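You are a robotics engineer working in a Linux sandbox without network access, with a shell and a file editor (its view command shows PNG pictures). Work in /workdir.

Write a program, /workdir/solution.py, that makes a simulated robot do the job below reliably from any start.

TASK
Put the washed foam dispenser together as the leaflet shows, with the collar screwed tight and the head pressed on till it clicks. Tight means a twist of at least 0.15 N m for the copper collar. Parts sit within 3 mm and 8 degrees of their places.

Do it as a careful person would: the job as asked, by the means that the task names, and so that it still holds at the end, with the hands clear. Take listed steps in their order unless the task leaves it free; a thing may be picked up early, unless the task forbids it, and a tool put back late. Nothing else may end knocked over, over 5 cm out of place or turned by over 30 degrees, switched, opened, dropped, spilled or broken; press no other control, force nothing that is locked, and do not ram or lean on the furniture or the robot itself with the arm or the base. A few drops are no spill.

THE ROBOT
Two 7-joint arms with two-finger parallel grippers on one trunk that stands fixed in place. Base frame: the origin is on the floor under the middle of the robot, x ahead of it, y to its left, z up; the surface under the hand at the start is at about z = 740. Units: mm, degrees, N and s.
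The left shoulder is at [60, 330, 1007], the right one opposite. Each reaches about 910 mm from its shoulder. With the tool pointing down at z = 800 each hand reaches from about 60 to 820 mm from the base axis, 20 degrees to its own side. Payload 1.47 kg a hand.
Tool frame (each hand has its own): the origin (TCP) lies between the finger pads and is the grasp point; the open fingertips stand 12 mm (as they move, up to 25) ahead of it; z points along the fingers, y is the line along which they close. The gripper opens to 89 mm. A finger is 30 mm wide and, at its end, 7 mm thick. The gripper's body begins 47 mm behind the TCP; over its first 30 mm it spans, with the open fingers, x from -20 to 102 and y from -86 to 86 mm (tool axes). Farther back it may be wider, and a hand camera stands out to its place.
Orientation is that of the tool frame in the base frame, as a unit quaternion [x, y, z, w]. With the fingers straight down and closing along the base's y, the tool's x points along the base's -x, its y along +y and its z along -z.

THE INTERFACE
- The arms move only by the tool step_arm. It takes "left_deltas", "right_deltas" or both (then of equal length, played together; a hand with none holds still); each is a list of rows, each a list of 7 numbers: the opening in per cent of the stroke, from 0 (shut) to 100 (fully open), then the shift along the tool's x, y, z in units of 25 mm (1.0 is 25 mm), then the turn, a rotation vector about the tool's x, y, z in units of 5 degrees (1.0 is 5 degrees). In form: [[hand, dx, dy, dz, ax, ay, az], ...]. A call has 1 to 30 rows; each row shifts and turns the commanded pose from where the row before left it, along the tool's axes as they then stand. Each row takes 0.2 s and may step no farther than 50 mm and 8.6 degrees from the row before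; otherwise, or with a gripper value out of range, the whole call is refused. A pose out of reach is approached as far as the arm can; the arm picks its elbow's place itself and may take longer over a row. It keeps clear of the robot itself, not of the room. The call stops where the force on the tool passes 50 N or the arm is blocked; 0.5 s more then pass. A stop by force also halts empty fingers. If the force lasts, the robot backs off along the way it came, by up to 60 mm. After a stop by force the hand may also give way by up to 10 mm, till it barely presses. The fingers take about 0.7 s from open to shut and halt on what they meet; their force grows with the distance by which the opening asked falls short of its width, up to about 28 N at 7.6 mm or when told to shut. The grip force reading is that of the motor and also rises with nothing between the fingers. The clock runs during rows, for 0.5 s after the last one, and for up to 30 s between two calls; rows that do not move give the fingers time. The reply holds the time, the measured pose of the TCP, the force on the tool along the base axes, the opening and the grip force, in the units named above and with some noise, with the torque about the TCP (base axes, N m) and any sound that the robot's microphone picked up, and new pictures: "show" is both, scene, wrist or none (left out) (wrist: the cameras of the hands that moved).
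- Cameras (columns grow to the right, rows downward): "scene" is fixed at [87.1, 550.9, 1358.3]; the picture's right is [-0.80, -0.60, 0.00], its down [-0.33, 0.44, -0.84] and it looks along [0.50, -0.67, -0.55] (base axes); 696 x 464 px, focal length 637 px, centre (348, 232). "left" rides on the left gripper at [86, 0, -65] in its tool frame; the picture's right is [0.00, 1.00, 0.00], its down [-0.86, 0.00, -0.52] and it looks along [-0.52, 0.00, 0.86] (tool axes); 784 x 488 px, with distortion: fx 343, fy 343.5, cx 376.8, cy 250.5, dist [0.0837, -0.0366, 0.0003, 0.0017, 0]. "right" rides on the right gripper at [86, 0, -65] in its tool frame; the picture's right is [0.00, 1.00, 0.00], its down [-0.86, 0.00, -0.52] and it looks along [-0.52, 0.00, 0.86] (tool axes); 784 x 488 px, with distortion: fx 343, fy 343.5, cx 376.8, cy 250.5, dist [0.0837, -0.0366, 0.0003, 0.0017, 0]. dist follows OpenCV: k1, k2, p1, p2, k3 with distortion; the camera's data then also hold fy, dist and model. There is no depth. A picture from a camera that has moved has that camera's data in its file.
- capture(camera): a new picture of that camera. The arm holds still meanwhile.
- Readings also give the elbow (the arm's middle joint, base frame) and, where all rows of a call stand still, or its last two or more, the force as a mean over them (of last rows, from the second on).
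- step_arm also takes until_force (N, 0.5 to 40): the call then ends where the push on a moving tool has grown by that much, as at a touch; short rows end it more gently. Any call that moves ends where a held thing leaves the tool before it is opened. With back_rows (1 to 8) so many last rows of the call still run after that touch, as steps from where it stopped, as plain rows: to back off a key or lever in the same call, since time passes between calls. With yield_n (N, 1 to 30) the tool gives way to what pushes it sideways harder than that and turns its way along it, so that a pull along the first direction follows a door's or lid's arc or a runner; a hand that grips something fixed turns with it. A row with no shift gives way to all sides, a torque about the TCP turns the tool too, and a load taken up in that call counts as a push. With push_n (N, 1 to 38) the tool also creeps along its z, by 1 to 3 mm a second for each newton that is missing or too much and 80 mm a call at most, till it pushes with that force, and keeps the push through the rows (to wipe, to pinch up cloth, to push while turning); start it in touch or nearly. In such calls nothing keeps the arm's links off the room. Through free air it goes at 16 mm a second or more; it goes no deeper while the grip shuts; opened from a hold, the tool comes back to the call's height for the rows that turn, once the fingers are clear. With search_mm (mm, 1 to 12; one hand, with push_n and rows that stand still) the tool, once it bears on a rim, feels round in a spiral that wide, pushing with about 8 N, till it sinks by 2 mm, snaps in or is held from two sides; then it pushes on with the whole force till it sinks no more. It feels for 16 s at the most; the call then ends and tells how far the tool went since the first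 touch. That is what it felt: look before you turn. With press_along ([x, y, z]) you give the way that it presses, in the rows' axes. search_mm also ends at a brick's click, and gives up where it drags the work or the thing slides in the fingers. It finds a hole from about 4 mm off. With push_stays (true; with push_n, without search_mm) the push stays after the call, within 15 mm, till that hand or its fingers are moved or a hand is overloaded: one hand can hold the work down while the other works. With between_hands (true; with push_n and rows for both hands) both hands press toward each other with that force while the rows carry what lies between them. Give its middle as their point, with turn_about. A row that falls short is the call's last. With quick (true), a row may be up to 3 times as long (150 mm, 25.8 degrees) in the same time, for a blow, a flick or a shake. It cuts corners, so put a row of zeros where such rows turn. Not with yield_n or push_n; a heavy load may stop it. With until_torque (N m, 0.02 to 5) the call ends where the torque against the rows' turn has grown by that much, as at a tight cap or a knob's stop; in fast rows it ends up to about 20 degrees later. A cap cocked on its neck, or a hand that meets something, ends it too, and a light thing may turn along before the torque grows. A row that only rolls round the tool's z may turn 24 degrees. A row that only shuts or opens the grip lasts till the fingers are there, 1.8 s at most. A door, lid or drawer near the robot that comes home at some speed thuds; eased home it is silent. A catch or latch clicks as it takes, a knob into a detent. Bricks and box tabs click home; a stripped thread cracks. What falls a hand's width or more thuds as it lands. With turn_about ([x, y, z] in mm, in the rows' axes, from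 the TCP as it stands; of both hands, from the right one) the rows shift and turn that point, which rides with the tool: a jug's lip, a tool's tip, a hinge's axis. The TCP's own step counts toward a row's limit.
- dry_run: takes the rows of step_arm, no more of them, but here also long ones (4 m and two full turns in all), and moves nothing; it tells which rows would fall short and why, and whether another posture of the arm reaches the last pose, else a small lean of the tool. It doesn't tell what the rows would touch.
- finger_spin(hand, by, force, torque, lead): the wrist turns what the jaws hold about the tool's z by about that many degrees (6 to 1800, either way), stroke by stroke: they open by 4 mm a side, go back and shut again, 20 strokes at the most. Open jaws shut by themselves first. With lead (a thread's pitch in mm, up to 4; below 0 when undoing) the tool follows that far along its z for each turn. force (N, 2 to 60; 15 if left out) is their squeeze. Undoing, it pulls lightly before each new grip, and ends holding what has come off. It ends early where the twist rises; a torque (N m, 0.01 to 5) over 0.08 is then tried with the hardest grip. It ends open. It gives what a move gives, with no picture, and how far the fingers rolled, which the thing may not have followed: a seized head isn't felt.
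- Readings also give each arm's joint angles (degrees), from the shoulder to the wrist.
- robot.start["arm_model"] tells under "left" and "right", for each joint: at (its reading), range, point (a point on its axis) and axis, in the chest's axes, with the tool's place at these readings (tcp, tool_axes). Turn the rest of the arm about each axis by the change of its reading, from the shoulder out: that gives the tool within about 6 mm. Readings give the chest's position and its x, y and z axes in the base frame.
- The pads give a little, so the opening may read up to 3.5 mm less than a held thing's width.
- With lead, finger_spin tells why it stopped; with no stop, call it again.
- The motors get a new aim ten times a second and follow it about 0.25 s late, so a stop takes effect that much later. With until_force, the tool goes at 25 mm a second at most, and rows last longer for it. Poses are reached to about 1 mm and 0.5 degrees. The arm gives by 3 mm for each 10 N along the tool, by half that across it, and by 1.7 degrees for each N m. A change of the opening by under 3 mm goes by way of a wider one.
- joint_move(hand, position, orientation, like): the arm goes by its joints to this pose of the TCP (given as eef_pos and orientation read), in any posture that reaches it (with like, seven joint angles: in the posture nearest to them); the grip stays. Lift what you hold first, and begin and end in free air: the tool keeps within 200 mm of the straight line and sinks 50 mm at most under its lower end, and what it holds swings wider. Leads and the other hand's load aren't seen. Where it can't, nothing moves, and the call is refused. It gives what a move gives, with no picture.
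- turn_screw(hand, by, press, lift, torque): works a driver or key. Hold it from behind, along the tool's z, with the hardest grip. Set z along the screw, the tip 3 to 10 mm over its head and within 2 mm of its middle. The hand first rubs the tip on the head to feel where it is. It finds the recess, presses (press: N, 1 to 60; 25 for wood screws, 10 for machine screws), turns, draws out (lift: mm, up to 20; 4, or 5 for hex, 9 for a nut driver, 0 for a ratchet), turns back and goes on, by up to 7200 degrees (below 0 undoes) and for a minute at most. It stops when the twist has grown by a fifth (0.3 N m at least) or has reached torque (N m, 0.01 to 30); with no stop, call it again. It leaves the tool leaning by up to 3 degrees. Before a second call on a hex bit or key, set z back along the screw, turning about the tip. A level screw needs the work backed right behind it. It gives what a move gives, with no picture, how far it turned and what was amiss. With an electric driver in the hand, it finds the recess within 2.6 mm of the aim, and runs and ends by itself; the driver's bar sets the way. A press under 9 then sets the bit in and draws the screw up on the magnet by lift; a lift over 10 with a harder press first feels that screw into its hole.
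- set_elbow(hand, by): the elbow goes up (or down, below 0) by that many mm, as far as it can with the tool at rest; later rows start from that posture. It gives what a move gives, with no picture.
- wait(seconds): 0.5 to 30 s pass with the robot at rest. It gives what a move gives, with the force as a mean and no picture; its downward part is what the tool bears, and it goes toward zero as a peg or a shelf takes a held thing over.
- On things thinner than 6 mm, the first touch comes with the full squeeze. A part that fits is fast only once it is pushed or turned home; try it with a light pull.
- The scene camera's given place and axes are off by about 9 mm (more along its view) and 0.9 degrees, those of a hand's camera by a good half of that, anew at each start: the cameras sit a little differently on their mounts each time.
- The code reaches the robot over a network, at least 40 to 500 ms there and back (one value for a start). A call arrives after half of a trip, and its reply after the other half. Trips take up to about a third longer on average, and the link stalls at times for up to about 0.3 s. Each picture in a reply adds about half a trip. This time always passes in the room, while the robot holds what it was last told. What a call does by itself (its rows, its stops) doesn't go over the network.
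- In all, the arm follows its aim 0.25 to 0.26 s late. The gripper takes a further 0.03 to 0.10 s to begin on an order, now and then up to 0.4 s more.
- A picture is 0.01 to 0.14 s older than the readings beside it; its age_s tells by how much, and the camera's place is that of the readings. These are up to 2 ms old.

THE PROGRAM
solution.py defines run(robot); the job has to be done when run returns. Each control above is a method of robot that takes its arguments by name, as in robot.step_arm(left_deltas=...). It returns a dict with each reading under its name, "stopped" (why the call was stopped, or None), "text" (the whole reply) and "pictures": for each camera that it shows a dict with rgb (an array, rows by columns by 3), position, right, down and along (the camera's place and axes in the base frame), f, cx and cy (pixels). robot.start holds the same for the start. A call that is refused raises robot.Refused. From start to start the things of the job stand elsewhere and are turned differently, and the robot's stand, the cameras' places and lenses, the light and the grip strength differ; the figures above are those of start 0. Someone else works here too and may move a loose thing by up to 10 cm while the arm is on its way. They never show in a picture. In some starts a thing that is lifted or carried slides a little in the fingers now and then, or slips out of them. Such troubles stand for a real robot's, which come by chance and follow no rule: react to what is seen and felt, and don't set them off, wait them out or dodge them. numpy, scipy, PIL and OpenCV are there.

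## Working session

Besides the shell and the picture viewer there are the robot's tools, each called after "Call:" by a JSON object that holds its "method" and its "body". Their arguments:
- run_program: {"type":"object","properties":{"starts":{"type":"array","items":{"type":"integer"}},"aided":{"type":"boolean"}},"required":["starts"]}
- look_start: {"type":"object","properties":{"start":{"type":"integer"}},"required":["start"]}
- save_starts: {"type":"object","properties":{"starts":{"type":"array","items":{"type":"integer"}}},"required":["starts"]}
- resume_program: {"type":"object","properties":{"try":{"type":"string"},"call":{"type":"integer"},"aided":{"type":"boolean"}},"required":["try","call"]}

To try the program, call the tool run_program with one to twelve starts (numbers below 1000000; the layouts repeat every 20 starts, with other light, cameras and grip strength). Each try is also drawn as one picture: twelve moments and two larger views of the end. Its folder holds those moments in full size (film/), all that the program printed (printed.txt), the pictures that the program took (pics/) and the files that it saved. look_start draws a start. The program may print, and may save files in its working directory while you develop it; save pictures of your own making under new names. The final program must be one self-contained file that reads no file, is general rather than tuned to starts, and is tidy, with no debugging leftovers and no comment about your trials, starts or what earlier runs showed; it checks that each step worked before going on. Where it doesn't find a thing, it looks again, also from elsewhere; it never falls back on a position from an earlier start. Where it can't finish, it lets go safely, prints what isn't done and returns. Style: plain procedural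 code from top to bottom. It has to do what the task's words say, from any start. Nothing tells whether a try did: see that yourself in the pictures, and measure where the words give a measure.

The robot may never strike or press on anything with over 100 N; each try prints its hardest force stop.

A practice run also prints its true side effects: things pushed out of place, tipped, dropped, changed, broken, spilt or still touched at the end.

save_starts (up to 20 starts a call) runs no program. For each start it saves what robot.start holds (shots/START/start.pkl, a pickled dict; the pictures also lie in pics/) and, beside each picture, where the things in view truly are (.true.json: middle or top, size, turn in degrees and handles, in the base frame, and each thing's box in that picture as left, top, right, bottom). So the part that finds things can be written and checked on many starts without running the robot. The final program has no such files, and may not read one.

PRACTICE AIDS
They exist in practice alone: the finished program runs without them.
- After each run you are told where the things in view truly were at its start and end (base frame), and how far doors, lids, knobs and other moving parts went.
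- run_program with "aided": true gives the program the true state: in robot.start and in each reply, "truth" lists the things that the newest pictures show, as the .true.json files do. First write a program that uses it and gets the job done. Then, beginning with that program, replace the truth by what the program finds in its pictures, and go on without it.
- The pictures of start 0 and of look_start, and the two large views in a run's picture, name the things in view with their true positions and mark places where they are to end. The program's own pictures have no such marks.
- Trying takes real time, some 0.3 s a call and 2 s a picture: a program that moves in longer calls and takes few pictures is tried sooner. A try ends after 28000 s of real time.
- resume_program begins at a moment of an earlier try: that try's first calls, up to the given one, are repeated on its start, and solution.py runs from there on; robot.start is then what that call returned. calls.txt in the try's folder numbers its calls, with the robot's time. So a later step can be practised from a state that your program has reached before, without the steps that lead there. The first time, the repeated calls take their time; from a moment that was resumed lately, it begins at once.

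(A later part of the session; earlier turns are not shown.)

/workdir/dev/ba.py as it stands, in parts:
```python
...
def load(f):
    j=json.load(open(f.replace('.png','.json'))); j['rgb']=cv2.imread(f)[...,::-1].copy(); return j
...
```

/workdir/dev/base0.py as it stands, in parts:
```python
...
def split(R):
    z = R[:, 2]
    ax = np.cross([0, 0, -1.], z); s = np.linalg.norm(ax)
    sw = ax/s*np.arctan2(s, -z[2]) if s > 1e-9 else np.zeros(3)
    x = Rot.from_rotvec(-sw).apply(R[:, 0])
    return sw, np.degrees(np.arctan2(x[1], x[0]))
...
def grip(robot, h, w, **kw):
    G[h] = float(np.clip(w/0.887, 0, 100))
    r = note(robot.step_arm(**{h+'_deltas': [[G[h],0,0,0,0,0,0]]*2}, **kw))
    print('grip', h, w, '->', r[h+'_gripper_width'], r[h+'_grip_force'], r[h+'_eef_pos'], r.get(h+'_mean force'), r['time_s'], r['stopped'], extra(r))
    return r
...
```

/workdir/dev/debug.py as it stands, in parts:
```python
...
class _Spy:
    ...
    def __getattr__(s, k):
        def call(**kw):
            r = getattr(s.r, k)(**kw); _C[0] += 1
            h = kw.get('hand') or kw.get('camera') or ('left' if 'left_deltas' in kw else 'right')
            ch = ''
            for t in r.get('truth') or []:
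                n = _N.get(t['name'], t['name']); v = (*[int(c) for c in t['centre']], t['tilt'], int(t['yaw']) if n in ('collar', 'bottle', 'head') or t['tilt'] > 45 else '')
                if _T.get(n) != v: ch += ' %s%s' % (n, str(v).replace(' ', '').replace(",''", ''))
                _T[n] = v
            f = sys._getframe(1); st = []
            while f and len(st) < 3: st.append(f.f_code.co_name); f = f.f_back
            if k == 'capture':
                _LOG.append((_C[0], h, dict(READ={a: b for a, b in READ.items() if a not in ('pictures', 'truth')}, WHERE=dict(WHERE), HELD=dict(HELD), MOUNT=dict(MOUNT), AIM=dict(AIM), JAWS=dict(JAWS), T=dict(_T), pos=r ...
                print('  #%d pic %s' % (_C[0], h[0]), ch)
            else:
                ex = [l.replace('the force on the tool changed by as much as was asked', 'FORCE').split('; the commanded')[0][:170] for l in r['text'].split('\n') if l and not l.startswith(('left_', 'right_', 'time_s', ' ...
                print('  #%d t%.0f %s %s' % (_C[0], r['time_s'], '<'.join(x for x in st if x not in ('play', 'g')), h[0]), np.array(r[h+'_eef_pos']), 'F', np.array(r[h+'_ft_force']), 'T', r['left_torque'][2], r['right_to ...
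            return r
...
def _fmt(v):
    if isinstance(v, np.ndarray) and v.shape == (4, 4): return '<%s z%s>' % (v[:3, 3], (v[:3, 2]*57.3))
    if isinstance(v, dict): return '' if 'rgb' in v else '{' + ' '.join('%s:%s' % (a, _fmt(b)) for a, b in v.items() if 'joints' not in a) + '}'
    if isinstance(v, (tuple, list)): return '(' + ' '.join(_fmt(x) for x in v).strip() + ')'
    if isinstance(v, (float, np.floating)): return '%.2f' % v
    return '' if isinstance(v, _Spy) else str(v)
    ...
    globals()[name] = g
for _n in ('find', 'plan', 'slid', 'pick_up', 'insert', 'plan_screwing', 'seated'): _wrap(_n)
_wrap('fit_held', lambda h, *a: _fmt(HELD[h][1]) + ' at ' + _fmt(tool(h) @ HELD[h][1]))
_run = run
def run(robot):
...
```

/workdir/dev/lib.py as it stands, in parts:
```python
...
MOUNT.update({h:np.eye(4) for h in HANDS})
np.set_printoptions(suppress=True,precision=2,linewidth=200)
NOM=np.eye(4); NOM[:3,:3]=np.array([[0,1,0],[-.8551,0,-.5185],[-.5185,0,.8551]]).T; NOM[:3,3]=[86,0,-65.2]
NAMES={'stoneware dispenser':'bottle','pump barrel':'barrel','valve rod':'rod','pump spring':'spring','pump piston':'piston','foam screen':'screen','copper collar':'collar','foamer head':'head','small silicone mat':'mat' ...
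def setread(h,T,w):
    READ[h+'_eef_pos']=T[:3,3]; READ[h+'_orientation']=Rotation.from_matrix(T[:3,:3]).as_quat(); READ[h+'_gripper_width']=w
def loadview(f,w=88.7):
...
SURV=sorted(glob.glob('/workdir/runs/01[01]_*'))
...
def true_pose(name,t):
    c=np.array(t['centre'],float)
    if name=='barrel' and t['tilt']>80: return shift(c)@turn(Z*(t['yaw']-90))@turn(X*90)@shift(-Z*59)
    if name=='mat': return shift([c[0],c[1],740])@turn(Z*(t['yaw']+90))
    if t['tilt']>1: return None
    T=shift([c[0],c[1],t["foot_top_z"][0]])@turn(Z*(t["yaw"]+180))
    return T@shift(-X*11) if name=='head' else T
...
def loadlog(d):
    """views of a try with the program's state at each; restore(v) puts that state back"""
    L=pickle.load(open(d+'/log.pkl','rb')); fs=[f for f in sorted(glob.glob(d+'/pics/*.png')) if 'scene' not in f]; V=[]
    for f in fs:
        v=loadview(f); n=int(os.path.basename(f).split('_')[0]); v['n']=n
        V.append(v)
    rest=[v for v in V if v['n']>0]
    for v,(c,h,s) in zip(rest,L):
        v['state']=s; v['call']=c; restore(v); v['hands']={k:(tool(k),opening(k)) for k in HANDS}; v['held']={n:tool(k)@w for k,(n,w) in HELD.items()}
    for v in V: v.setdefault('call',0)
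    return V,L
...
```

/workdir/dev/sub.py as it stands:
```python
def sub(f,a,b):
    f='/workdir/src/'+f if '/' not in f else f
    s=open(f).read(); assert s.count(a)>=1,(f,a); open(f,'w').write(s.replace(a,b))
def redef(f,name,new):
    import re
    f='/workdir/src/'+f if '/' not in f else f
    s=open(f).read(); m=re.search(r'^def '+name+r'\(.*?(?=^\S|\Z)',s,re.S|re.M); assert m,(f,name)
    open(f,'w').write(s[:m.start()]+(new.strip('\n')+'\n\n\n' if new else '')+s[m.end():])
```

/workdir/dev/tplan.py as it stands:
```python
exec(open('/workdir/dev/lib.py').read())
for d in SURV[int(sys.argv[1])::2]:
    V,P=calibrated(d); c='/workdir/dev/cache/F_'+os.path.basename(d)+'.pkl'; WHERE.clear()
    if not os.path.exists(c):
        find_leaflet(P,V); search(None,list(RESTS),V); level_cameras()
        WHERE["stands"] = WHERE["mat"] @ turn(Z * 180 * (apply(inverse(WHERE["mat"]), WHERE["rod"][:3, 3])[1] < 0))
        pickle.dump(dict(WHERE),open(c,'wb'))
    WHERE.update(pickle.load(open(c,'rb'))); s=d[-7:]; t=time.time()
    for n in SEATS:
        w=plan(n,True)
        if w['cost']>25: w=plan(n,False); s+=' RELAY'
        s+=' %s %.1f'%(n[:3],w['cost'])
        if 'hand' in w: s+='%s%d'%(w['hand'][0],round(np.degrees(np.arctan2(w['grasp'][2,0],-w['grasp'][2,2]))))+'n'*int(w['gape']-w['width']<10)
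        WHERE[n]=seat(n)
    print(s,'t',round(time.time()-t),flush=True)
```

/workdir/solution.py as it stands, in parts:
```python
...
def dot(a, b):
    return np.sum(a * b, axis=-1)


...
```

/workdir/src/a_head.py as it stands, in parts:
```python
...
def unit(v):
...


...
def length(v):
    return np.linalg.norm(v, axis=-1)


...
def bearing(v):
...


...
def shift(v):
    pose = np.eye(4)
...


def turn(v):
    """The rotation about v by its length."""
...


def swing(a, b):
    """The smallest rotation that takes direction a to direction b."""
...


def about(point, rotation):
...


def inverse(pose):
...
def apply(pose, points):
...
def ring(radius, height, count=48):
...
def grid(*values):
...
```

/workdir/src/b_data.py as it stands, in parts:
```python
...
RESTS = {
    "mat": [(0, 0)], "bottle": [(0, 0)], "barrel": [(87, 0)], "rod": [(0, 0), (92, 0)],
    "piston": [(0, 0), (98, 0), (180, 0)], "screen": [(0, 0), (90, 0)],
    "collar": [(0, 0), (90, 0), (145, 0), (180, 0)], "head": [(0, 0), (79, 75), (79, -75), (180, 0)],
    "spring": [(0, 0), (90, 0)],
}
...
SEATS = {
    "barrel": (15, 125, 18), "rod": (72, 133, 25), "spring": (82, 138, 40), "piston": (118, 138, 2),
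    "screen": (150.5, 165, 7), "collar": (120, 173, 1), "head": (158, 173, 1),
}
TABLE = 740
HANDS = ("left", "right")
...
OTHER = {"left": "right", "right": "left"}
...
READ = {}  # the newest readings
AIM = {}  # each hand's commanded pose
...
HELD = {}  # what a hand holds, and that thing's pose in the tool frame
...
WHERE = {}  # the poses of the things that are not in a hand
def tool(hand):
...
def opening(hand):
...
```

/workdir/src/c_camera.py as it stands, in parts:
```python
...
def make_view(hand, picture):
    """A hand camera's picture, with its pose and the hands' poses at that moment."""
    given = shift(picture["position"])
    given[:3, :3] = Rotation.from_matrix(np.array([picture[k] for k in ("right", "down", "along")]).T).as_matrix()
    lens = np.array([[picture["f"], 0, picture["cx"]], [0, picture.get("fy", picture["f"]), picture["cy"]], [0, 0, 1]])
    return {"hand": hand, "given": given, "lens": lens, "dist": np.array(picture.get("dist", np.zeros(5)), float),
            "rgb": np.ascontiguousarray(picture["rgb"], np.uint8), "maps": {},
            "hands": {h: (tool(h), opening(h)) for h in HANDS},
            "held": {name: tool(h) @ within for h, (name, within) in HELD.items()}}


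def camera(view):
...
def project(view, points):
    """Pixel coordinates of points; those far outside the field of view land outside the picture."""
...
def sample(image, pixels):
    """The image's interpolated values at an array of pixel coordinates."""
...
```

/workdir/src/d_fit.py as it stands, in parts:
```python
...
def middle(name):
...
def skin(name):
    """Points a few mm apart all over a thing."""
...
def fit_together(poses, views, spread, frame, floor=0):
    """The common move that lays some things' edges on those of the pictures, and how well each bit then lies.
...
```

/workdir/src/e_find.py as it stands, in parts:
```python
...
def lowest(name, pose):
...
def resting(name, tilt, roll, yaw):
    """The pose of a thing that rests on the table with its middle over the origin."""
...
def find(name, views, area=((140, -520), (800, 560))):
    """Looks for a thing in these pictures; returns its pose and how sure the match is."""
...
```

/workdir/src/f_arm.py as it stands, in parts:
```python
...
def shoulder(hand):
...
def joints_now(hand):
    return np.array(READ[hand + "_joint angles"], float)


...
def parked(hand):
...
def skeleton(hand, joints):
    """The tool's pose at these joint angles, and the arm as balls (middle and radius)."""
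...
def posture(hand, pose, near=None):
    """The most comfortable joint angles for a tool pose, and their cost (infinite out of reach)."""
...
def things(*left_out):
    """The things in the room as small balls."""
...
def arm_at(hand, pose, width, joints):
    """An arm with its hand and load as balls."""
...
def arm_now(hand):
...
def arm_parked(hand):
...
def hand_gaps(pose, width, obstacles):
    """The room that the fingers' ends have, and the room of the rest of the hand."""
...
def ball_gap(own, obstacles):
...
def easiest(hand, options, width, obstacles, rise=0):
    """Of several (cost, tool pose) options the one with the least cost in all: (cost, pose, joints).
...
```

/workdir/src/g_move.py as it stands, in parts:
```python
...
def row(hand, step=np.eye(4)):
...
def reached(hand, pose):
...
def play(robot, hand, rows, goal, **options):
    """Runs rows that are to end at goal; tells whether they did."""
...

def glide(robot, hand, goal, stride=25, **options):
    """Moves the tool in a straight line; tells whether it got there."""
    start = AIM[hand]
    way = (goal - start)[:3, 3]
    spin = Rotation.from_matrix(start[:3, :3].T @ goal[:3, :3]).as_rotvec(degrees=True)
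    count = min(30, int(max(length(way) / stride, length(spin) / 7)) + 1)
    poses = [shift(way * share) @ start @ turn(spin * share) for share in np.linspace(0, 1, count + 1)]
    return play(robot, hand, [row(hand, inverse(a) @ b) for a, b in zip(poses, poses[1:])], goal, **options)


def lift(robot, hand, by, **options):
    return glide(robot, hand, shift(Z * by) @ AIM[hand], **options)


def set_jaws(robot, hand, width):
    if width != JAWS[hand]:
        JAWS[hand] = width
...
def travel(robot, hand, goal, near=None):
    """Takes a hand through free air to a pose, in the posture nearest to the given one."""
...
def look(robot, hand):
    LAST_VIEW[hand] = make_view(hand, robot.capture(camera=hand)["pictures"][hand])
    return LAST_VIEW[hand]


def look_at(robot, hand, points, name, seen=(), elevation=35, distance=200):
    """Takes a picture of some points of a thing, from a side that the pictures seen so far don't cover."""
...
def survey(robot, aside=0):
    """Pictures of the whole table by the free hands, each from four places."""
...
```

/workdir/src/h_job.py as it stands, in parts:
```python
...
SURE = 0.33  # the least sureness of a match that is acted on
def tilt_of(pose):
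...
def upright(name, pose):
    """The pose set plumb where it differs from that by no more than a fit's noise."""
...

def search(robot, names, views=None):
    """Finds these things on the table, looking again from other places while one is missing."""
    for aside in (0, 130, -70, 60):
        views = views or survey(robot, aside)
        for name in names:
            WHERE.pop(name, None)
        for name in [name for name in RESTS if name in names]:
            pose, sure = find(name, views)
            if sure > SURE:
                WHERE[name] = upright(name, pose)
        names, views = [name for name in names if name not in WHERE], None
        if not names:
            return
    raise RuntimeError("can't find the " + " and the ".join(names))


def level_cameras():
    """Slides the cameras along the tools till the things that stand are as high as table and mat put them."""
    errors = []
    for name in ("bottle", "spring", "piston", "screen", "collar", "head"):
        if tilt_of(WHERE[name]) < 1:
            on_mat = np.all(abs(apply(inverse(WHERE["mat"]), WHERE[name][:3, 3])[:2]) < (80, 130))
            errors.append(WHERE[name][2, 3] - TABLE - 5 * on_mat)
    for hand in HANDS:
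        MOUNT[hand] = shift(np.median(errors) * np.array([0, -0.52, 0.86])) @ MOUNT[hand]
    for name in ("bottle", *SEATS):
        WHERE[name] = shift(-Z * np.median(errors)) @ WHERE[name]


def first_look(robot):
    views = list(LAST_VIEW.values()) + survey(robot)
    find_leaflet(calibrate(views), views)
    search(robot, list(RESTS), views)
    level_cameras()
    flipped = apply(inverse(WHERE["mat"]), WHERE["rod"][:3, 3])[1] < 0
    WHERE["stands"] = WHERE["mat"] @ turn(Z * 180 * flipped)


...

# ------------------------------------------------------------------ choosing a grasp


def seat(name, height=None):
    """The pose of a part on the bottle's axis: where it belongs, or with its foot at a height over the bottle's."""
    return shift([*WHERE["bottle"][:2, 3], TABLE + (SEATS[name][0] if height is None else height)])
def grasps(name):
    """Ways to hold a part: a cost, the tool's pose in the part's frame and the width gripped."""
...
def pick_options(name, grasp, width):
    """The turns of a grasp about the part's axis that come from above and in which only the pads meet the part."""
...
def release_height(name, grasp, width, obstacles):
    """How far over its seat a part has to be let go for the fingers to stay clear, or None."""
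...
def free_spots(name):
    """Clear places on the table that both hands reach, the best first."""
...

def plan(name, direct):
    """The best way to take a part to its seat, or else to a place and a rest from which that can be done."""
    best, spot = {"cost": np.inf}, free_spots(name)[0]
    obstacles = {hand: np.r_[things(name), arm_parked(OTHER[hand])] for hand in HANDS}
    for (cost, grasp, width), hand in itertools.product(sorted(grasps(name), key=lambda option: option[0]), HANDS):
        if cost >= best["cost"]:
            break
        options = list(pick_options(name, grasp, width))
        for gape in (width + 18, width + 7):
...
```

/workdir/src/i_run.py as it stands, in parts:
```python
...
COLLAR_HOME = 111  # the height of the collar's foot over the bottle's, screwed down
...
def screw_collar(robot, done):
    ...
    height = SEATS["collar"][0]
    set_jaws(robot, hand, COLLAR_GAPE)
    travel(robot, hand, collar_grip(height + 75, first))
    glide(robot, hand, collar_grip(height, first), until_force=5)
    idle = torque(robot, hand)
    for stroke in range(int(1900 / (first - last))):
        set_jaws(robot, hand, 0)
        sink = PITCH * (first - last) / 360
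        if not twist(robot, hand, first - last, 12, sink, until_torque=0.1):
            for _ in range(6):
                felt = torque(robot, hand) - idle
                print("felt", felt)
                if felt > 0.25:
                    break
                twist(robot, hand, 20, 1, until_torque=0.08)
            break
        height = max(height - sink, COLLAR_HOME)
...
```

```bash
cd /workdir && python3 - <<'E'
exec(open('/workdir/dev/sub.py').read())
sub('c_camera.py','{name: tool(h) @ within','{name: AIM[h] @ within')
sub('/workdir/dev/lib.py',"{n:tool(k)@w for","{n:AIM[k]@w for")
redef('g_move.py','glide','''
def glide(robot, hand, goal, stride=25, **options):
    """Moves the tool in a straight line and lets it settle; tells whether it got there."""
    start = AIM[hand]
    way = (goal - start)[:3, 3]
    spin = Rotation.from_matrix(start[:3, :3].T @ goal[:3, :3]).as_rotvec(degrees=True)
    count = min(28, int(max(length(way) / stride, length(spin) / 7)) + 1)
    poses = [shift(way * share) @ start @ turn(spin * share) for share in np.linspace(0, 1, count + 1)]
    rows = [row(hand, inverse(a) @ b) for a, b in zip(poses, poses[1:])]
    if play(robot, hand, rows + [row(hand)] * 2, goal, **options):
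        return True
    if "on the row's line" in READ["text"]:
        share = np.clip(dot((tool(hand) - start)[:3, 3], way) / max(dot(way, way), 1e-6), 0, 1)
        AIM[hand] = shift(way * share) @ start @ turn(spin * share)
    return False
''')
s=open('src/h_job.py').read()
s=s[:s.index('def plan(')]
s=s.replace(s[s.index('def search('):s.index('def level_cameras')],'''def locate(names, views):
    """Notes where these things lie in the pictures; returns those that are missing."""
    for name in names:
        WHERE.pop(name, None)
    for name in [name for name in RESTS if name in names]:
        pose, sure = find(name, views)
        if sure > SURE:
            WHERE[name] = upright(name, pose)
    return [name for name in names if name not in WHERE]


def search(robot, names):
    """Looks for missing things from one set of places after another."""
    for aside in (130, -70, 60):
        names = names and locate(names, survey(robot, aside))
    if names:
        raise RuntimeError("can't find the " + " and the ".join(names))


def find_bottle(robot, done, views):
    """Finds the bottle anew, and with it the parts that are in it."""
    before, inside = WHERE["bottle"], {name: WHERE.pop(name) for name in done}
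    search(robot, locate(["bottle"], views))
    WHERE["bottle"][2, 3] = before[2, 3]
    for name, pose in inside.items():
        WHERE[name] = shift((WHERE["bottle"] - before)[:3, 3]) @ pose


''').replace('search(robot, list(RESTS), views)','search(robot, locate(list(RESTS), views))')
s+='''def plan_end(name, hand, grasp, width, spot, obstacles):
    """The best (cost, tool pose, joints) for letting go: over the seat, or at a spot of the table if one is given."""
    if spot is None:
        height = release_height(name, grasp, width, obstacles)
        ends = [] if height is None else [(height / 25, seat(name, SEATS[name][0] + height + 5))]
        rise = max(45, SEATS[name][1] + HOVER - SEATS[name][0] - (height or 0))
    else:
        ends = [(tilt / 15, shift(spot) @ resting(name, tilt, roll, 0)) for tilt, roll in RESTS[name] if tilt < 100]
        rise = 45
    options = []
    for (cost, end), spin in itertools.product(ends, range(0, 360, 15)):
        if tilt_of(end) > 45 and name != "head":
            end = end @ turn(-Z * bearing(grasp[:3, 2]))
        options.append((cost, about(apply(end, middle(name)), turn(Z * spin)) @ end @ grasp))
    return easiest(hand, options, width + 8, obstacles, rise)


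def plan(name, spot=None):
    """The best way to take a part to its seat, or to a spot of the table if one is given."""
    best = {"cost": np.inf}
    obstacles = {hand: np.r_[things(name), arm_parked(OTHER[hand])] for hand in HANDS}
    for (cost, grasp, width), hand in itertools.product(sorted(grasps(name), key=lambda option: option[0]), HANDS):
        if cost >= best["cost"]:
            break
        options = list(pick_options(name, grasp, width))
        for gape in (width + 18, width + 7):
            effort, pick, joints = easiest(hand, options, gape, obstacles[hand], 60)
            if effort < np.inf:
                break
            cost += 1
        if cost + effort < best["cost"]:
            grasp = inverse(WHERE[name]) @ pick
            cost += effort + plan_end(name, hand, grasp, width, spot, obstacles[hand])[0]
            if cost < best["cost"]:
                best = {"cost": cost, "hand": hand, "grasp": grasp, "width": width, "gape": gape, "joints": joints}
    return best


# ------------------------------------------------------------------ carrying a part to its seat


def holding(hand, width):
    """Whether the fingers stand as wide as the part; a part that has left them is forgotten."""
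    if abs(opening(hand) - width) > 3.6:
        HELD.pop(hand, None)
    return hand in HELD


def held_pose(hand):
    return AIM[hand] @ HELD[hand][1]


def pick_up(robot, name, way):
    """Grips and lifts a part; tells whether the hand has it."""
    hand = way["hand"]
    travel(robot, OTHER[hand], parked(OTHER[hand]))
    travel(robot, hand, shift(Z * 55) @ WHERE[name] @ way["grasp"], way["joints"])
    pose, sure = slid(name, [look(robot, hand)])
    if sure < 0.25 or length((pose - WHERE[name])[:3, 3]) > 5:
        return False
    WHERE[name] = (WHERE[name] + pose) / 2
    set_jaws(robot, hand, way["gape"])
    if not glide(robot, hand, WHERE[name] @ way["grasp"], until_force=3):
        lift(robot, hand, 0.7)
    if reached(hand, WHERE[name] @ way["grasp"]):
        set_jaws(robot, hand, 0)
        HELD[hand] = (name, inverse(way["grasp"]))
    if holding(hand, way["width"]):
        del WHERE[name]
    else:
        set_jaws(robot, hand, way["gape"])
    in_bottle = length((pose - WHERE["bottle"])[:2, 3]) < 25
    lift(robot, hand, max(60, in_bottle * (TABLE + SEATS[name][1] + HOVER - pose[2, 3])), stride=12)
    return holding(hand, way["width"])


def let_go(robot, hand):
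    """Opens the fingers a little and draws the hand up."""
    name, width = HELD[hand][0], opening(hand)
    WHERE[name] = held_pose(hand)
    del HELD[hand]
    set_jaws(robot, hand, width + 10)
    lift(robot, hand, 45, stride=12)
    set_jaws(robot, hand, max(58, width + 10))


def put_down(robot, hand, width):
    """Sets the held part on a clear spot of the table."""
    name, within = HELD[hand]
    travel(robot, OTHER[hand], parked(OTHER[hand]))
    for spot in free_spots(name)[:40]:
        _, goal, joints = plan_end(name, hand, inverse(within), width, spot, np.r_[things(), arm_now(OTHER[hand])])
        if goal is not None:
            travel(robot, hand, shift(Z * 45) @ goal, joints)
            if holding(hand, width):
                glide(robot, hand, shift(-Z * 2) @ goal, stride=2, until_force=2)
                let_go(robot, hand)
            return
    raise RuntimeError(f"there is no place to put the {name} down")


def follow_bottle(views, done):
    """Fits the bottle with the parts that are in it; tells whether it still is about where it was."""
    pose, sure = slid("bottle", views)
    if sure > 0.2:
        step = shift((pose - WHERE["bottle"])[:3, 3])
        WHERE.update({name: step @ WHERE[name] for name in ("bottle", *done)})
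    return sure > 0.2


def anchored(views, done):
    """Shifts each picture's camera till the bottle's top lies in it just as known, so that errors cancel."""
    top = {name: WHERE[name] for name in ("bottle", *done) if name not in ("rod", "spring")}
    for view in views:
        move, _ = fit_together(top, [view], (1.5, 1.5, 0.5, 0, 0, 0), camera(view), floor=TABLE + 90)
        view["given"] = move @ view["given"]
    return views


def mouth(name, views):
    """The middle of the opening that a part goes into or over."""
    host = {"barrel": "bottle", "screen": "piston", "head": "piston"}.get(name, "barrel")
    move, _ = fit_together({host: WHERE[host]}, views, (0.6, 0.6, 0, 0, 0, 0), np.eye(4), floor=TABLE + 115)
    return apply(move @ WHERE[host], 2 * middle(host))[:2]


def fit_held(hand, views, slack):
    """Measures how the part sits in the fingers."""
    name = HELD[hand][0]
    spread = np.array([3, 1, 3, 0.7, 2.5 if name == "spring" else 5, 6 * (name == "head")])
    pose, _ = fit(name, held_pose(hand), views, spread * slack, AIM[hand])
    HELD[hand] = (name, inverse(AIM[hand]) @ pose)


def plumb(hand, foot):
    """The tool's pose that holds the part upright with its foot at this place."""
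    part = held_pose(hand)
    return shift(foot) @ swing(part[:3, 2], Z) @ shift(-part[:3, 3]) @ AIM[hand]


def carry(robot, hand, width, done):
    """Takes the held part over the bottle and the other camera beside it; returns their pictures, or None."""
    name, within = HELD[hand]
    for _ in range(3):
        travel(robot, OTHER[hand], parked(OTHER[hand]))
        cost, end, joints = plan_end(name, hand, inverse(within), width, None, np.r_[things(), arm_now(OTHER[hand])])
        if cost > AWKWARD:
            return None
        travel(robot, hand, shift(Z * (TABLE + SEATS[name][1] + HOVER - (end @ within)[2, 3])) @ end, joints)
        if not holding(hand, width):
            return None
        axis = apply(seat(name, SEATS[name][1]), grid([0], [0], (3, 12, 22, 30)))
        views = [look(robot, hand)]
        views.append(look_at(robot, OTHER[hand], axis, name, views, distance=230 if name == "barrel" else 190))
        if follow_bottle(views, done):
            return anchored(views, done) if holding(hand, width) else None
        travel(robot, OTHER[hand], parked(OTHER[hand]))
        find_bottle(robot, done, survey(robot))
    return None


def insert(robot, hand, width, done, views):
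    """Lines the held part up under both cameras and lowers it; tells whether it went in."""
    name = HELD[hand][0]
    home, entry, slide = SEATS[name]
    fit_held(hand, views, 1.3)
    glide(robot, hand, plumb(hand, [*mouth(name, views), TABLE + (55 if name == "barrel" else entry + 5)]), until_force=3)
    for attempt in range(8):
        views = anchored([look(robot, hand), look(robot, OTHER[hand])], done)
        if not holding(hand, width):
            break
        fit_held(hand, views, 0.7)
        target = mouth(name, views) + ring(0.8, 0, 5)[2 * attempt % 5, :2] * (attempt > 2)
        height = release_height(name, inverse(HELD[hand][1]), width, things())
        depth = TABLE + home + (slide if height is None else height)
        glide(robot, hand, plumb(hand, [*target, held_pose(hand)[2, 3]]))
        glide(robot, hand, plumb(hand, [*target, depth]), stride=2.5, until_force=2.5)
        if holding(hand, width) and held_pose(hand)[2, 3] < depth + 3:
            return True
        lift(robot, hand, 4)
    lift(robot, hand, entry + HOVER - home, stride=10)
    return False


def on_bottle(robot, name, done, views):
    """Looks for a part on the bottle and notes its pose; returns how far it is over its seat, or None."""
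    WHERE[name] = seat(name) @ turn(Z * bearing(WHERE.get(name, np.eye(4))[:3, 0]))
    follow_bottle(views, done)
    anchored(views, done)
    if name == "spring":
        coil = apply(WHERE["barrel"], ring(5.5, 103, 12))
        hand = min(HANDS, key=lambda h: length(shoulder(h) - coil[0]))
        travel(robot, OTHER[hand], parked(OTHER[hand]))
        view = look_at(robot, hand, coil + Z * 22, name, elevation=74, distance=170)
        seen = sample(likeness(view, name), project(view, coil)).mean()
        print("coil", seen)
        if seen > 0.0:
            return 0
    spread = (1, 1, 2.5, 2, 2, 10 * (name == "head"))
    matches = [fit(name, shift(Z * height) @ WHERE[name], views, spread) for height in range(0, 61, 6)]
    print([(round(p[2, 3] - seat(name)[2, 3], 1), round(float(e.mean()), 2), len(e)) for p, e in matches])
    pose, edges = max(matches, key=lambda match: np.sum(match[1] - 0.3))
    if edges.mean() < SURE:
        del WHERE[name]
        return None
    WHERE[name] = pose
    return pose[2, 3] - seat(name)[2, 3]


def take_stock(robot, name, done):
    """Finds the bottle and the loose parts anew; returns this part's height over its seat if it is on the bottle."""
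    views = survey(robot)
    find_bottle(robot, done, views)
    missing, height = locate([part for part in SEATS if part not in done], views), None
    if name in missing:
        views, axis = [], apply(seat(name, SEATS[name][1]), grid([0], [0], (3, 20)))
        for hand in HANDS:
            views.append(look_at(robot, hand, axis, name, views, distance=240))
        height = on_bottle(robot, name, done, views)
    search(robot, [part for part in missing if part not in WHERE])
    return height


def bring(robot, name, done):
    """Gets a part into its seat, starting over wherever it is moved, dropped or caught."""
    for _ in range(8):
        way, height = plan(name), None
        direct = way["cost"] < AWKWARD
        if not direct:
            way = plan(name, free_spots(name)[0])
        if way["cost"] == np.inf:
            raise RuntimeError(f"there is no way to grip the {name}")
        hand, width = way["hand"], way["width"]
        if pick_up(robot, name, way):
            views = direct and carry(robot, hand, width, done)
            if views and insert(robot, hand, width, done, views):
                let_go(robot, hand)
                height = on_bottle(robot, name, done, [look(robot, side) for side in HANDS])
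            elif holding(hand, width):
                put_down(robot, hand, width)
        if height is None:
            height = take_stock(robot, name, done)
        if height is not None and height < 2.5:
            return
    raise RuntimeError(f"the {name} won't go in")


'''
s=s.replace('''# ------------------------------------------------------------------ choosing a grasp
''','''# ------------------------------------------------------------------ choosing a grasp

AWKWARD = 25  # the cost from which a part is rather put down and gripped anew
HOVER = 22  # how high a part is brought in over the bottle
''')
open('src/h_job.py','w').write(s)
sub('/workdir/dev/debug.py',"'seated'","'on_bottle', 'mouth'")
sub('/workdir/dev/debug.py',"_fmt(tool(h) @ HELD[h][1])","_fmt(held_pose(h))")
sub('/workdir/dev/debug.py',"suppress=True,","suppress=True, legacy='1.25',")
sub('/workdir/dev/tplan.py',"plan(n,True)","plan(n)")
sub('/workdir/dev/tplan.py',"plan(n,False)","plan(n,free_spots(n)[0])")
sub('/workdir/dev/tplan.py',"search(None,list(RESTS),V)","locate(list(RESTS),V)")
E
cat > dev/mock.py <<'E'
# kinematic mock of the robot: runs the whole job with perfect vision, to test planning and routing
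exec(open('/workdir/dev/lib.py').read())
import traceback
PIC=json.load(open('/workdir/start0/pics/000_left.json')); PIC['rgb']=np.zeros((488,784,3),np.uint8)
class Mock:
    class Refused(Exception): pass
    def __init__(s,start):
        s.q={h:np.array(start[h+'_joint angles']) for h in HANDS}; s.T={h:skeleton(h,s.q[h])[0] for h in HANDS}; s.w={h:88.7 for h in HANDS}; s.n=0; s.turn=0; s.warn=[]; s.width=0
    def rep(s,**k):
        r=dict(stopped=None,text='click',time_s=0)
        for h in HANDS: r.update({h+'_eef_pos':s.T[h][:3,3],h+'_orientation':Rotation.from_matrix(s.T[h][:3,:3]).as_quat(),h+'_gripper_width':s.w[h],h+'_joint angles':s.q[h],h+'_torque':[0,0,.3*(s.turn>1080 and s.w[h]<50)],h+'_ft_force':[0,0,0],h+'_mean force':[0,0,0]})
        r.update(k); return r
    def wait(s,seconds): return s.rep()
    def capture(s,camera):
        C=s.T[camera]@NOM; return dict(pictures={camera:dict(PIC,position=C[:3,3],right=C[:3,0],down=C[:3,1],along=C[:3,2])})
    def joint_move(s,hand,position,orientation,like):
        s.n+=1; s.q[hand]=np.array(like); T=shift(position); T[:3,:3]=Rotation.from_quat(orientation).as_matrix(); s.T[hand]=T; return s.rep()
    def step_arm(s,left_deltas=None,right_deltas=None,**k):
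        h='left' if left_deltas else 'right'; rows=left_deltas or right_deltas; assert len(rows)<=30
        for r in rows:
            r=np.array(r); s.T[h]=s.T[h]@shift(r[1:4]*25)@turn(r[4:]*5)
            q,c=posture(h,s.T[h],s.q[h])
            if c==np.inf or abs(q-s.q[h]).max()>35: s.warn.append('reach:'+sys._getframe(3).f_code.co_name+'/'+sys._getframe(4).f_code.co_name)
            if c<np.inf: s.q[h]=q
            w=r[0]*.887
            if w==0 and s.w[h]!=0: w=s.w[h] if getattr(s,'shut'+h,0) else s.width if s.width!='screw' else (47.3 if s.T[h][2,2]<-.97 else 60)
            setattr(s,'shut'+h,r[0]==0); s.w[h]=w
            if 'until_torque' in k:
                s.turn+=r[6]*5
                if s.turn>1080: return s.rep(stopped='torque')
        o=arm_at(OTHER[h],s.T[OTHER[h]],s.w[OTHER[h]],s.q[OTHER[h]]); g=min(*hand_gaps(s.T[h],s.w[h],o) if s.T[h][2,3]>840 else (40,),ball_gap(skeleton(h,s.q[h])[1],o))
        if g<6: s.warn.append('near%d:'%g+sys._getframe(3).f_code.co_name+'/'+sys._getframe(4).f_code.co_name)
        return s.rep()
def layout(k):
    for d in SURV:
        if int(d.split('start')[1])%20==k%20: return pickle.load(open('/workdir/dev/cache/F_'+os.path.basename(d)+'.pkl','rb'))
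    T={}
    for f in glob.glob('/workdir/shots/%d/**/*.true.json'%(k%20),recursive=True):
        j=json.load(open(f))
        for t in (j if isinstance(j,list) else j['things']): T[NAMES.get(t['name'])]=t
    W={n:true_pose(n,dict(T[n],tilt=T[n]['tilt']*(n=='barrel'))) for n in RESTS}
    W['stands']=W['mat']; L=T['leaflet']; W['leaflet']=shift([*L['centre'][:2],740])@turn(Z*(L['yaw']+90))@shift(-X*94)@turn(Y*29)
    return W
slid=lambda n,v,slack=3:(WHERE[n],.6)
anchored=lambda v,d:v
mouth=lambda n,v:WHERE['bottle'][:2,3]
fit_held=lambda *a:.6
find_bottle=lambda *a:None
locate=lambda n,v:[]
def fit(name,pose,*a,**k): return seat(name,COLLAR_HOME if name=='collar' and R.turn else None),np.full(50,.6)
def likeness(v,n): return np.ones((488,784),np.float32)
def first_look(r): survey(r); WHERE.update(W0)
_pick=pick_up
def pick_up(r,n,w):
    r.width=w['width']; OUT.append('%s%.0f%s%d'%(n[:2],w['cost'],w['hand'][0],round(np.degrees(np.arctan2(w['grasp'][2,0],-w['grasp'][2,2]))))); x=_pick(r,n,w); r.width=0; return x
_ps=plan_screwing
def plan_screwing(*a):
    w=_ps(*a); R.width='screw'; OUT.append('[%s %.1f %d]'%(w['hand'][0],w['cost'],w['yaws'][0]-w['yaws'][1])); return w
for k in map(int,sys.argv[1:]):
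    W0=layout(k); WHERE.clear(); HELD.clear(); OUT=[]; t=time.time()
    if k>=20:
        g=np.random.default_rng(k)
        for n in ('bottle','spring','piston','screen','collar','head'):
            WHERE.update(W0)
            for _ in range(50):
                p=shift(np.r_[unit(g.normal(size=2))*g.uniform(40,100),0])@W0[n]
                if k>=40 and n!='bottle': p=shift(p[:3,3]*(1,1,0))@resting(n,*RESTS[n][g.integers(len(RESTS[n]))],g.uniform(0,360))
                e=(abs(apply(inverse(W0['mat']),p[:3,3])[:2])-(80,130)).max(); p=shift(Z*(740+5*(e<0)-lowest(n,p)))@p
                if abs(e)>32 and cdist(apply(p,skin(n)[::5])[:,:2],things(n,'mat')[:,:2]).min()>12 and p[0,3]>250: W0[n]=p; break
        WHERE.clear()
    R=Mock(pickle.load(open('/workdir/shots/%d/start.pkl'%(k%20),'rb'))); R.start=R.rep(pictures={h:R.capture(h)['pictures'][h] for h in HANDS})
    try: run(R)
    except Exception as e: OUT.append('FAIL %r %s'%(e,[(f.name,f.lineno) for f in traceback.extract_tb(e.__traceback__)][2:]))
    print(k,*OUT,'jm',R.n,'t',round(time.time()-t),*sorted(set(R.warn)),flush=True)
E
export OMP_NUM_THREADS=1 OPENBLAS_NUM_THREADS=1; (timeout 560 python3 dev/mock.py 0 1 2 3 4 5 6 7 8 9 & timeout 560 python3 dev/mock.py 10 11 12 13 14 15 16 17 18 19; wait)
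```

```text
[(np.float64(0.0), 0.6, 50), (np.float64(0.0), 0.6, 50), (np.float64(0.0), 0.6, 50), (np.float64(0.0), 0.6, 50), (np.float64(0.0), 0.6, 50), (np.float64(0.0), 0.6, 50), (np.float64(0.0), 0.6, 50), (np.float64(0.0), 0.6, 50), (np.float64(0.0), 0.6, 50), (np.float64(0.0), 0.6, 50), (np.float64(0.0), 0.6, 50)]
10 ba3l55 ro0l0 FAIL RuntimeError('the right arm has no clear way') [('bring', 359), ('carry', 278), ('look_at', 93), ('travel', 57), ('route', 201)] jm 23 t 8
[(np.float64(0.0), 0.6, 50), (np.float64(0.0), 0.6, 50), (np.float64(0.0), 0.6, 50), (np.float64(0.0), 0.6, 50), (np.float64(0.0), 0.6, 50), (np.float64(0.0), 0.6, 50), (np.float64(0.0), 0.6, 50), (np.float64(0.0), 0.6, 50), (np.float64(0.0), 0.6, 50), (np.float64(0.0), 0.6, 50), (np.float64(0.0), 0.6, 50)]
[(np.float64(0.0), 0.6, 50), (np.float64(0.0), 0.6, 50), (np.float64(0.0), 0.6, 50), (np.float64(0.0), 0.6, 50), (np.float64(0.0), 0.6, 50), (np.float64(0.0), 0.6, 50), (np.float64(0.0), 0.6, 50), (np.float64(0.0), 0.6, 50), (np.float64(0.0), 0.6, 50), (np.float64(0.0), 0.6, 50), (np.float64(0.0), 0.6, 50)]
0 ba3r55 ro0l0 sp1r0 FAIL RuntimeError('the left arm has no clear way') [('bring', 359), ('carry', 278), ('look_at', 93), ('travel', 57), ('route', 201)] jm 26 t 14
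1 ba2l-55 FAIL RuntimeError('the right arm has no clear way') [('bring', 359), ('carry', 278), ('look_at', 93), ('travel', 57), ('route', 201)] jm 15 t 6
[(np.float64(0.0), 0.6, 50), (np.float64(0.0), 0.6, 50), (np.float64(0.0), 0.6, 50), (np.float64(0.0), 0.6, 50), (np.float64(0.0), 0.6, 50), (np.float64(0.0), 0.6, 50), (np.float64(0.0), 0.6, 50), (np.float64(0.0), 0.6, 50), (np.float64(0.0), 0.6, 50), (np.float64(0.0), 0.6, 50), (np.float64(0.0), 0.6, 50)]
[(np.float64(0.0), 0.6, 50), (np.float64(0.0), 0.6, 50), (np.float64(0.0), 0.6, 50), (np.float64(0.0), 0.6, 50), (np.float64(0.0), 0.6, 50), (np.float64(0.0), 0.6, 50), (np.float64(0.0), 0.6, 50), (np.float64(0.0), 0.6, 50), (np.float64(0.0), 0.6, 50), (np.float64(0.0), 0.6, 50), (np.float64(0.0), 0.6, 50)]
coil 1.0
[(np.float64(0.0), 0.6, 50), (np.float64(0.0), 0.6, 50), (np.float64(0.0), 0.6, 50), (np.float64(0.0), 0.6, 50), (np.float64(0.0), 0.6, 50), (np.float64(0.0), 0.6, 50), (np.float64(0.0), 0.6, 50), (np.float64(0.0), 0.6, 50), (np.float64(0.0), 0.6, 50), (np.float64(0.0), 0.6, 50), (np.float64(0.0), 0.6, 50)]
[(np.float64(0.0), 0.6, 50), (np.float64(0.0), 0.6, 50), (np.float64(0.0), 0.6, 50), (np.float64(0.0), 0.6, 50), (np.float64(0.0), 0.6, 50), (np.float64(0.0), 0.6, 50), (np.float64(0.0), 0.6, 50), (np.float64(0.0), 0.6, 50), (np.float64(0.0), 0.6, 50), (np.float64(0.0), 0.6, 50), (np.float64(0.0), 0.6, 50)]
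[(np.float64(0.0), 0.6, 50), (np.float64(0.0), 0.6, 50), (np.float64(0.0), 0.6, 50), (np.float64(0.0), 0.6, 50), (np.float64(0.0), 0.6, 50), (np.float64(0.0), 0.6, 50), (np.float64(0.0), 0.6, 50), (np.float64(0.0), 0.6, 50), (np.float64(0.0), 0.6, 50), (np.float64(0.0), 0.6, 50), (np.float64(0.0), 0.6, 50)]
2 ba3r-45 ro0l0 sp1r0 pi0r0 sc0r0 co0r0 FAIL RuntimeError('there is no room to hold the bottle and turn the collar') [('screw_collar', 54), ('plan_screwing', 58), ('plan_screwing', 37)] jm 49 t 35 near3:let_go/bring near4:let_go/bring near4:lift/let_go near5:insert/bring near5:let_go/bring near5:lift/let_go reach:lift/let_go reach:lift/pick_up reach:pick_up/pick_up
[(np.float64(0.0), 0.6, 50), (np.float64(0.0), 0.6, 50), (np.float64(0.0), 0.6, 50), (np.float64(0.0), 0.6, 50), (np.float64(0.0), 0.6, 50), (np.float64(0.0), 0.6, 50), (np.float64(0.0), 0.6, 50), (np.float64(0.0), 0.6, 50), (np.float64(0.0), 0.6, 50), (np.float64(0.0), 0.6, 50), (np.float64(0.0), 0.6, 50)]
[(np.float64(0.0), 0.6, 50), (np.float64(0.0), 0.6, 50), (np.float64(0.0), 0.6, 50), (np.float64(0.0), 0.6, 50), (np.float64(0.0), 0.6, 50), (np.float64(0.0), 0.6, 50), (np.float64(0.0), 0.6, 50), (np.float64(0.0), 0.6, 50), (np.float64(0.0), 0.6, 50), (np.float64(0.0), 0.6, 50), (np.float64(0.0), 0.6, 50)]
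3 ba3r-45 ro0l0 sp1r0 FAIL RuntimeError('the left arm has no clear way') [('bring', 359), ('carry', 278), ('look_at', 93), ('travel', 57), ('route', 201)] jm 27 t 14 near-11:let_go/bring near-6:insert/bring near-8:lift/let_go near5:insert/bring near5:let_go/bring
[(np.float64(0.0), 0.6, 50), (np.float64(0.0), 0.6, 50), (np.float64(0.0), 0.6, 50), (np.float64(0.0), 0.6, 50), (np.float64(0.0), 0.6, 50), (np.float64(0.0), 0.6, 50), (np.float64(0.0), 0.6, 50), (np.float64(0.0), 0.6, 50), (np.float64(0.0), 0.6, 50), (np.float64(0.0), 0.6, 50), (np.float64(0.0), 0.6, 50)]
[(np.float64(0.0), 0.6, 50), (np.float64(0.0), 0.6, 50), (np.float64(0.0), 0.6, 50), (np.float64(0.0), 0.6, 50), (np.float64(0.0), 0.6, 50), (np.float64(0.0), 0.6, 50), (np.float64(0.0), 0.6, 50), (np.float64(0.0), 0.6, 50), (np.float64(0.0), 0.6, 50), (np.float64(0.0), 0.6, 50), (np.float64(0.0), 0.6, 50)]
coil 1.0
[(np.float64(0.0), 0.6, 50), (np.float64(0.0), 0.6, 50), (np.float64(0.0), 0.6, 50), (np.float64(0.0), 0.6, 50), (np.float64(0.0), 0.6, 50), (np.float64(0.0), 0.6, 50), (np.float64(0.0), 0.6, 50), (np.float64(0.0), 0.6, 50), (np.float64(0.0), 0.6, 50), (np.float64(0.0), 0.6, 50), (np.float64(0.0), 0.6, 50)]
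[(np.float64(0.0), 0.6, 50), (np.float64(0.0), 0.6, 50), (np.float64(0.0), 0.6, 50), (np.float64(0.0), 0.6, 50), (np.float64(0.0), 0.6, 50), (np.float64(0.0), 0.6, 50), (np.float64(0.0), 0.6, 50), (np.float64(0.0), 0.6, 50), (np.float64(0.0), 0.6, 50), (np.float64(0.0), 0.6, 50), (np.float64(0.0), 0.6, 50)]
4 ba3r-35 ro0l0 sp2l-20 pi0l0 sc0l0 co0l0 FAIL RuntimeError('the right arm has no clear way') [('bring', 359), ('carry', 278), ('look_at', 93), ('travel', 57), ('route', 201)] jm 45 t 25
5 ba3l-45 FAIL RuntimeError('the right arm has no clear way') [('bring', 359), ('carry', 278), ('look_at', 93), ('travel', 57), ('route', 201)] jm 15 t 6
[(np.float64(0.0), 0.6, 50), (np.float64(0.0), 0.6, 50), (np.float64(0.0), 0.6, 50), (np.float64(0.0), 0.6, 50), (np.float64(0.0), 0.6, 50), (np.float64(0.0), 0.6, 50), (np.float64(0.0), 0.6, 50), (np.float64(0.0), 0.6, 50), (np.float64(0.0), 0.6, 50), (np.float64(0.0), 0.6, 50), (np.float64(0.0), 0.6, 50)]
[(np.float64(0.0), 0.6, 50), (np.float64(0.0), 0.6, 50), (np.float64(0.0), 0.6, 50), (np.float64(0.0), 0.6, 50), (np.float64(0.0), 0.6, 50), (np.float64(0.0), 0.6, 50), (np.float64(0.0), 0.6, 50), (np.float64(0.0), 0.6, 50), (np.float64(0.0), 0.6, 50), (np.float64(0.0), 0.6, 50), (np.float64(0.0), 0.6, 50)]
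6 ba3r-55 ro0l0 sp1l0 FAIL RuntimeError('the right arm has no clear way') [('bring', 359), ('carry', 278), ('look_at', 93), ('travel', 57), ('route', 201)] jm 25 t 13 near-3:insert/bring near-3:let_go/bring
[(np.float64(0.0), 0.6, 50), (np.float64(0.0), 0.6, 50), (np.float64(0.0), 0.6, 50), (np.float64(0.0), 0.6, 50), (np.float64(0.0), 0.6, 50), (np.float64(0.0), 0.6, 50), (np.float64(0.0), 0.6, 50), (np.float64(0.0), 0.6, 50), (np.float64(0.0), 0.6, 50), (np.float64(0.0), 0.6, 50), (np.float64(0.0), 0.6, 50)]
7 ba3r-55 ro0l0 FAIL RuntimeError('the right arm has no clear way') [('bring', 359), ('carry', 278), ('look_at', 93), ('travel', 57), ('route', 201)] jm 20 t 8
[(np.float64(0.0), 0.6, 50), (np.float64(0.0), 0.6, 50), (np.float64(0.0), 0.6, 50), (np.float64(0.0), 0.6, 50), (np.float64(0.0), 0.6, 50), (np.float64(0.0), 0.6, 50), (np.float64(0.0), 0.6, 50), (np.float64(0.0), 0.6, 50), (np.float64(0.0), 0.6, 50), (np.float64(0.0), 0.6, 50), (np.float64(0.0), 0.6, 50)]
8 ba3r-45 ro0l0 FAIL RuntimeError('the right arm has no clear way') [('bring', 359), ('carry', 278), ('look_at', 93), ('travel', 57), ('route', 201)] jm 20 t 7
9 ba2l-55 FAIL RuntimeError('the right arm has no clear way') [('bring', 359), ('carry', 278), ('look_at', 93), ('travel', 57), ('route', 201)] jm 15 t 6Traceback (most recent call last):
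  File "/workdir/dev/mock.py", line 60, in <module>
    W0=layout(k); WHERE.clear(); HELD.clear(); OUT=[]; t=time.time()
  File "/workdir/dev/mock.py", line 42, in layout
    W['stands']=W['mat']; L=T['leaflet']; W['leaflet']=shift([*L['centre'][:2],740])@turn(Z*(L['yaw']+90))@shift(-X*94)@turn(Y*29)
                            ~^^^^^^^^^^^
KeyError: 'leaflet'
```

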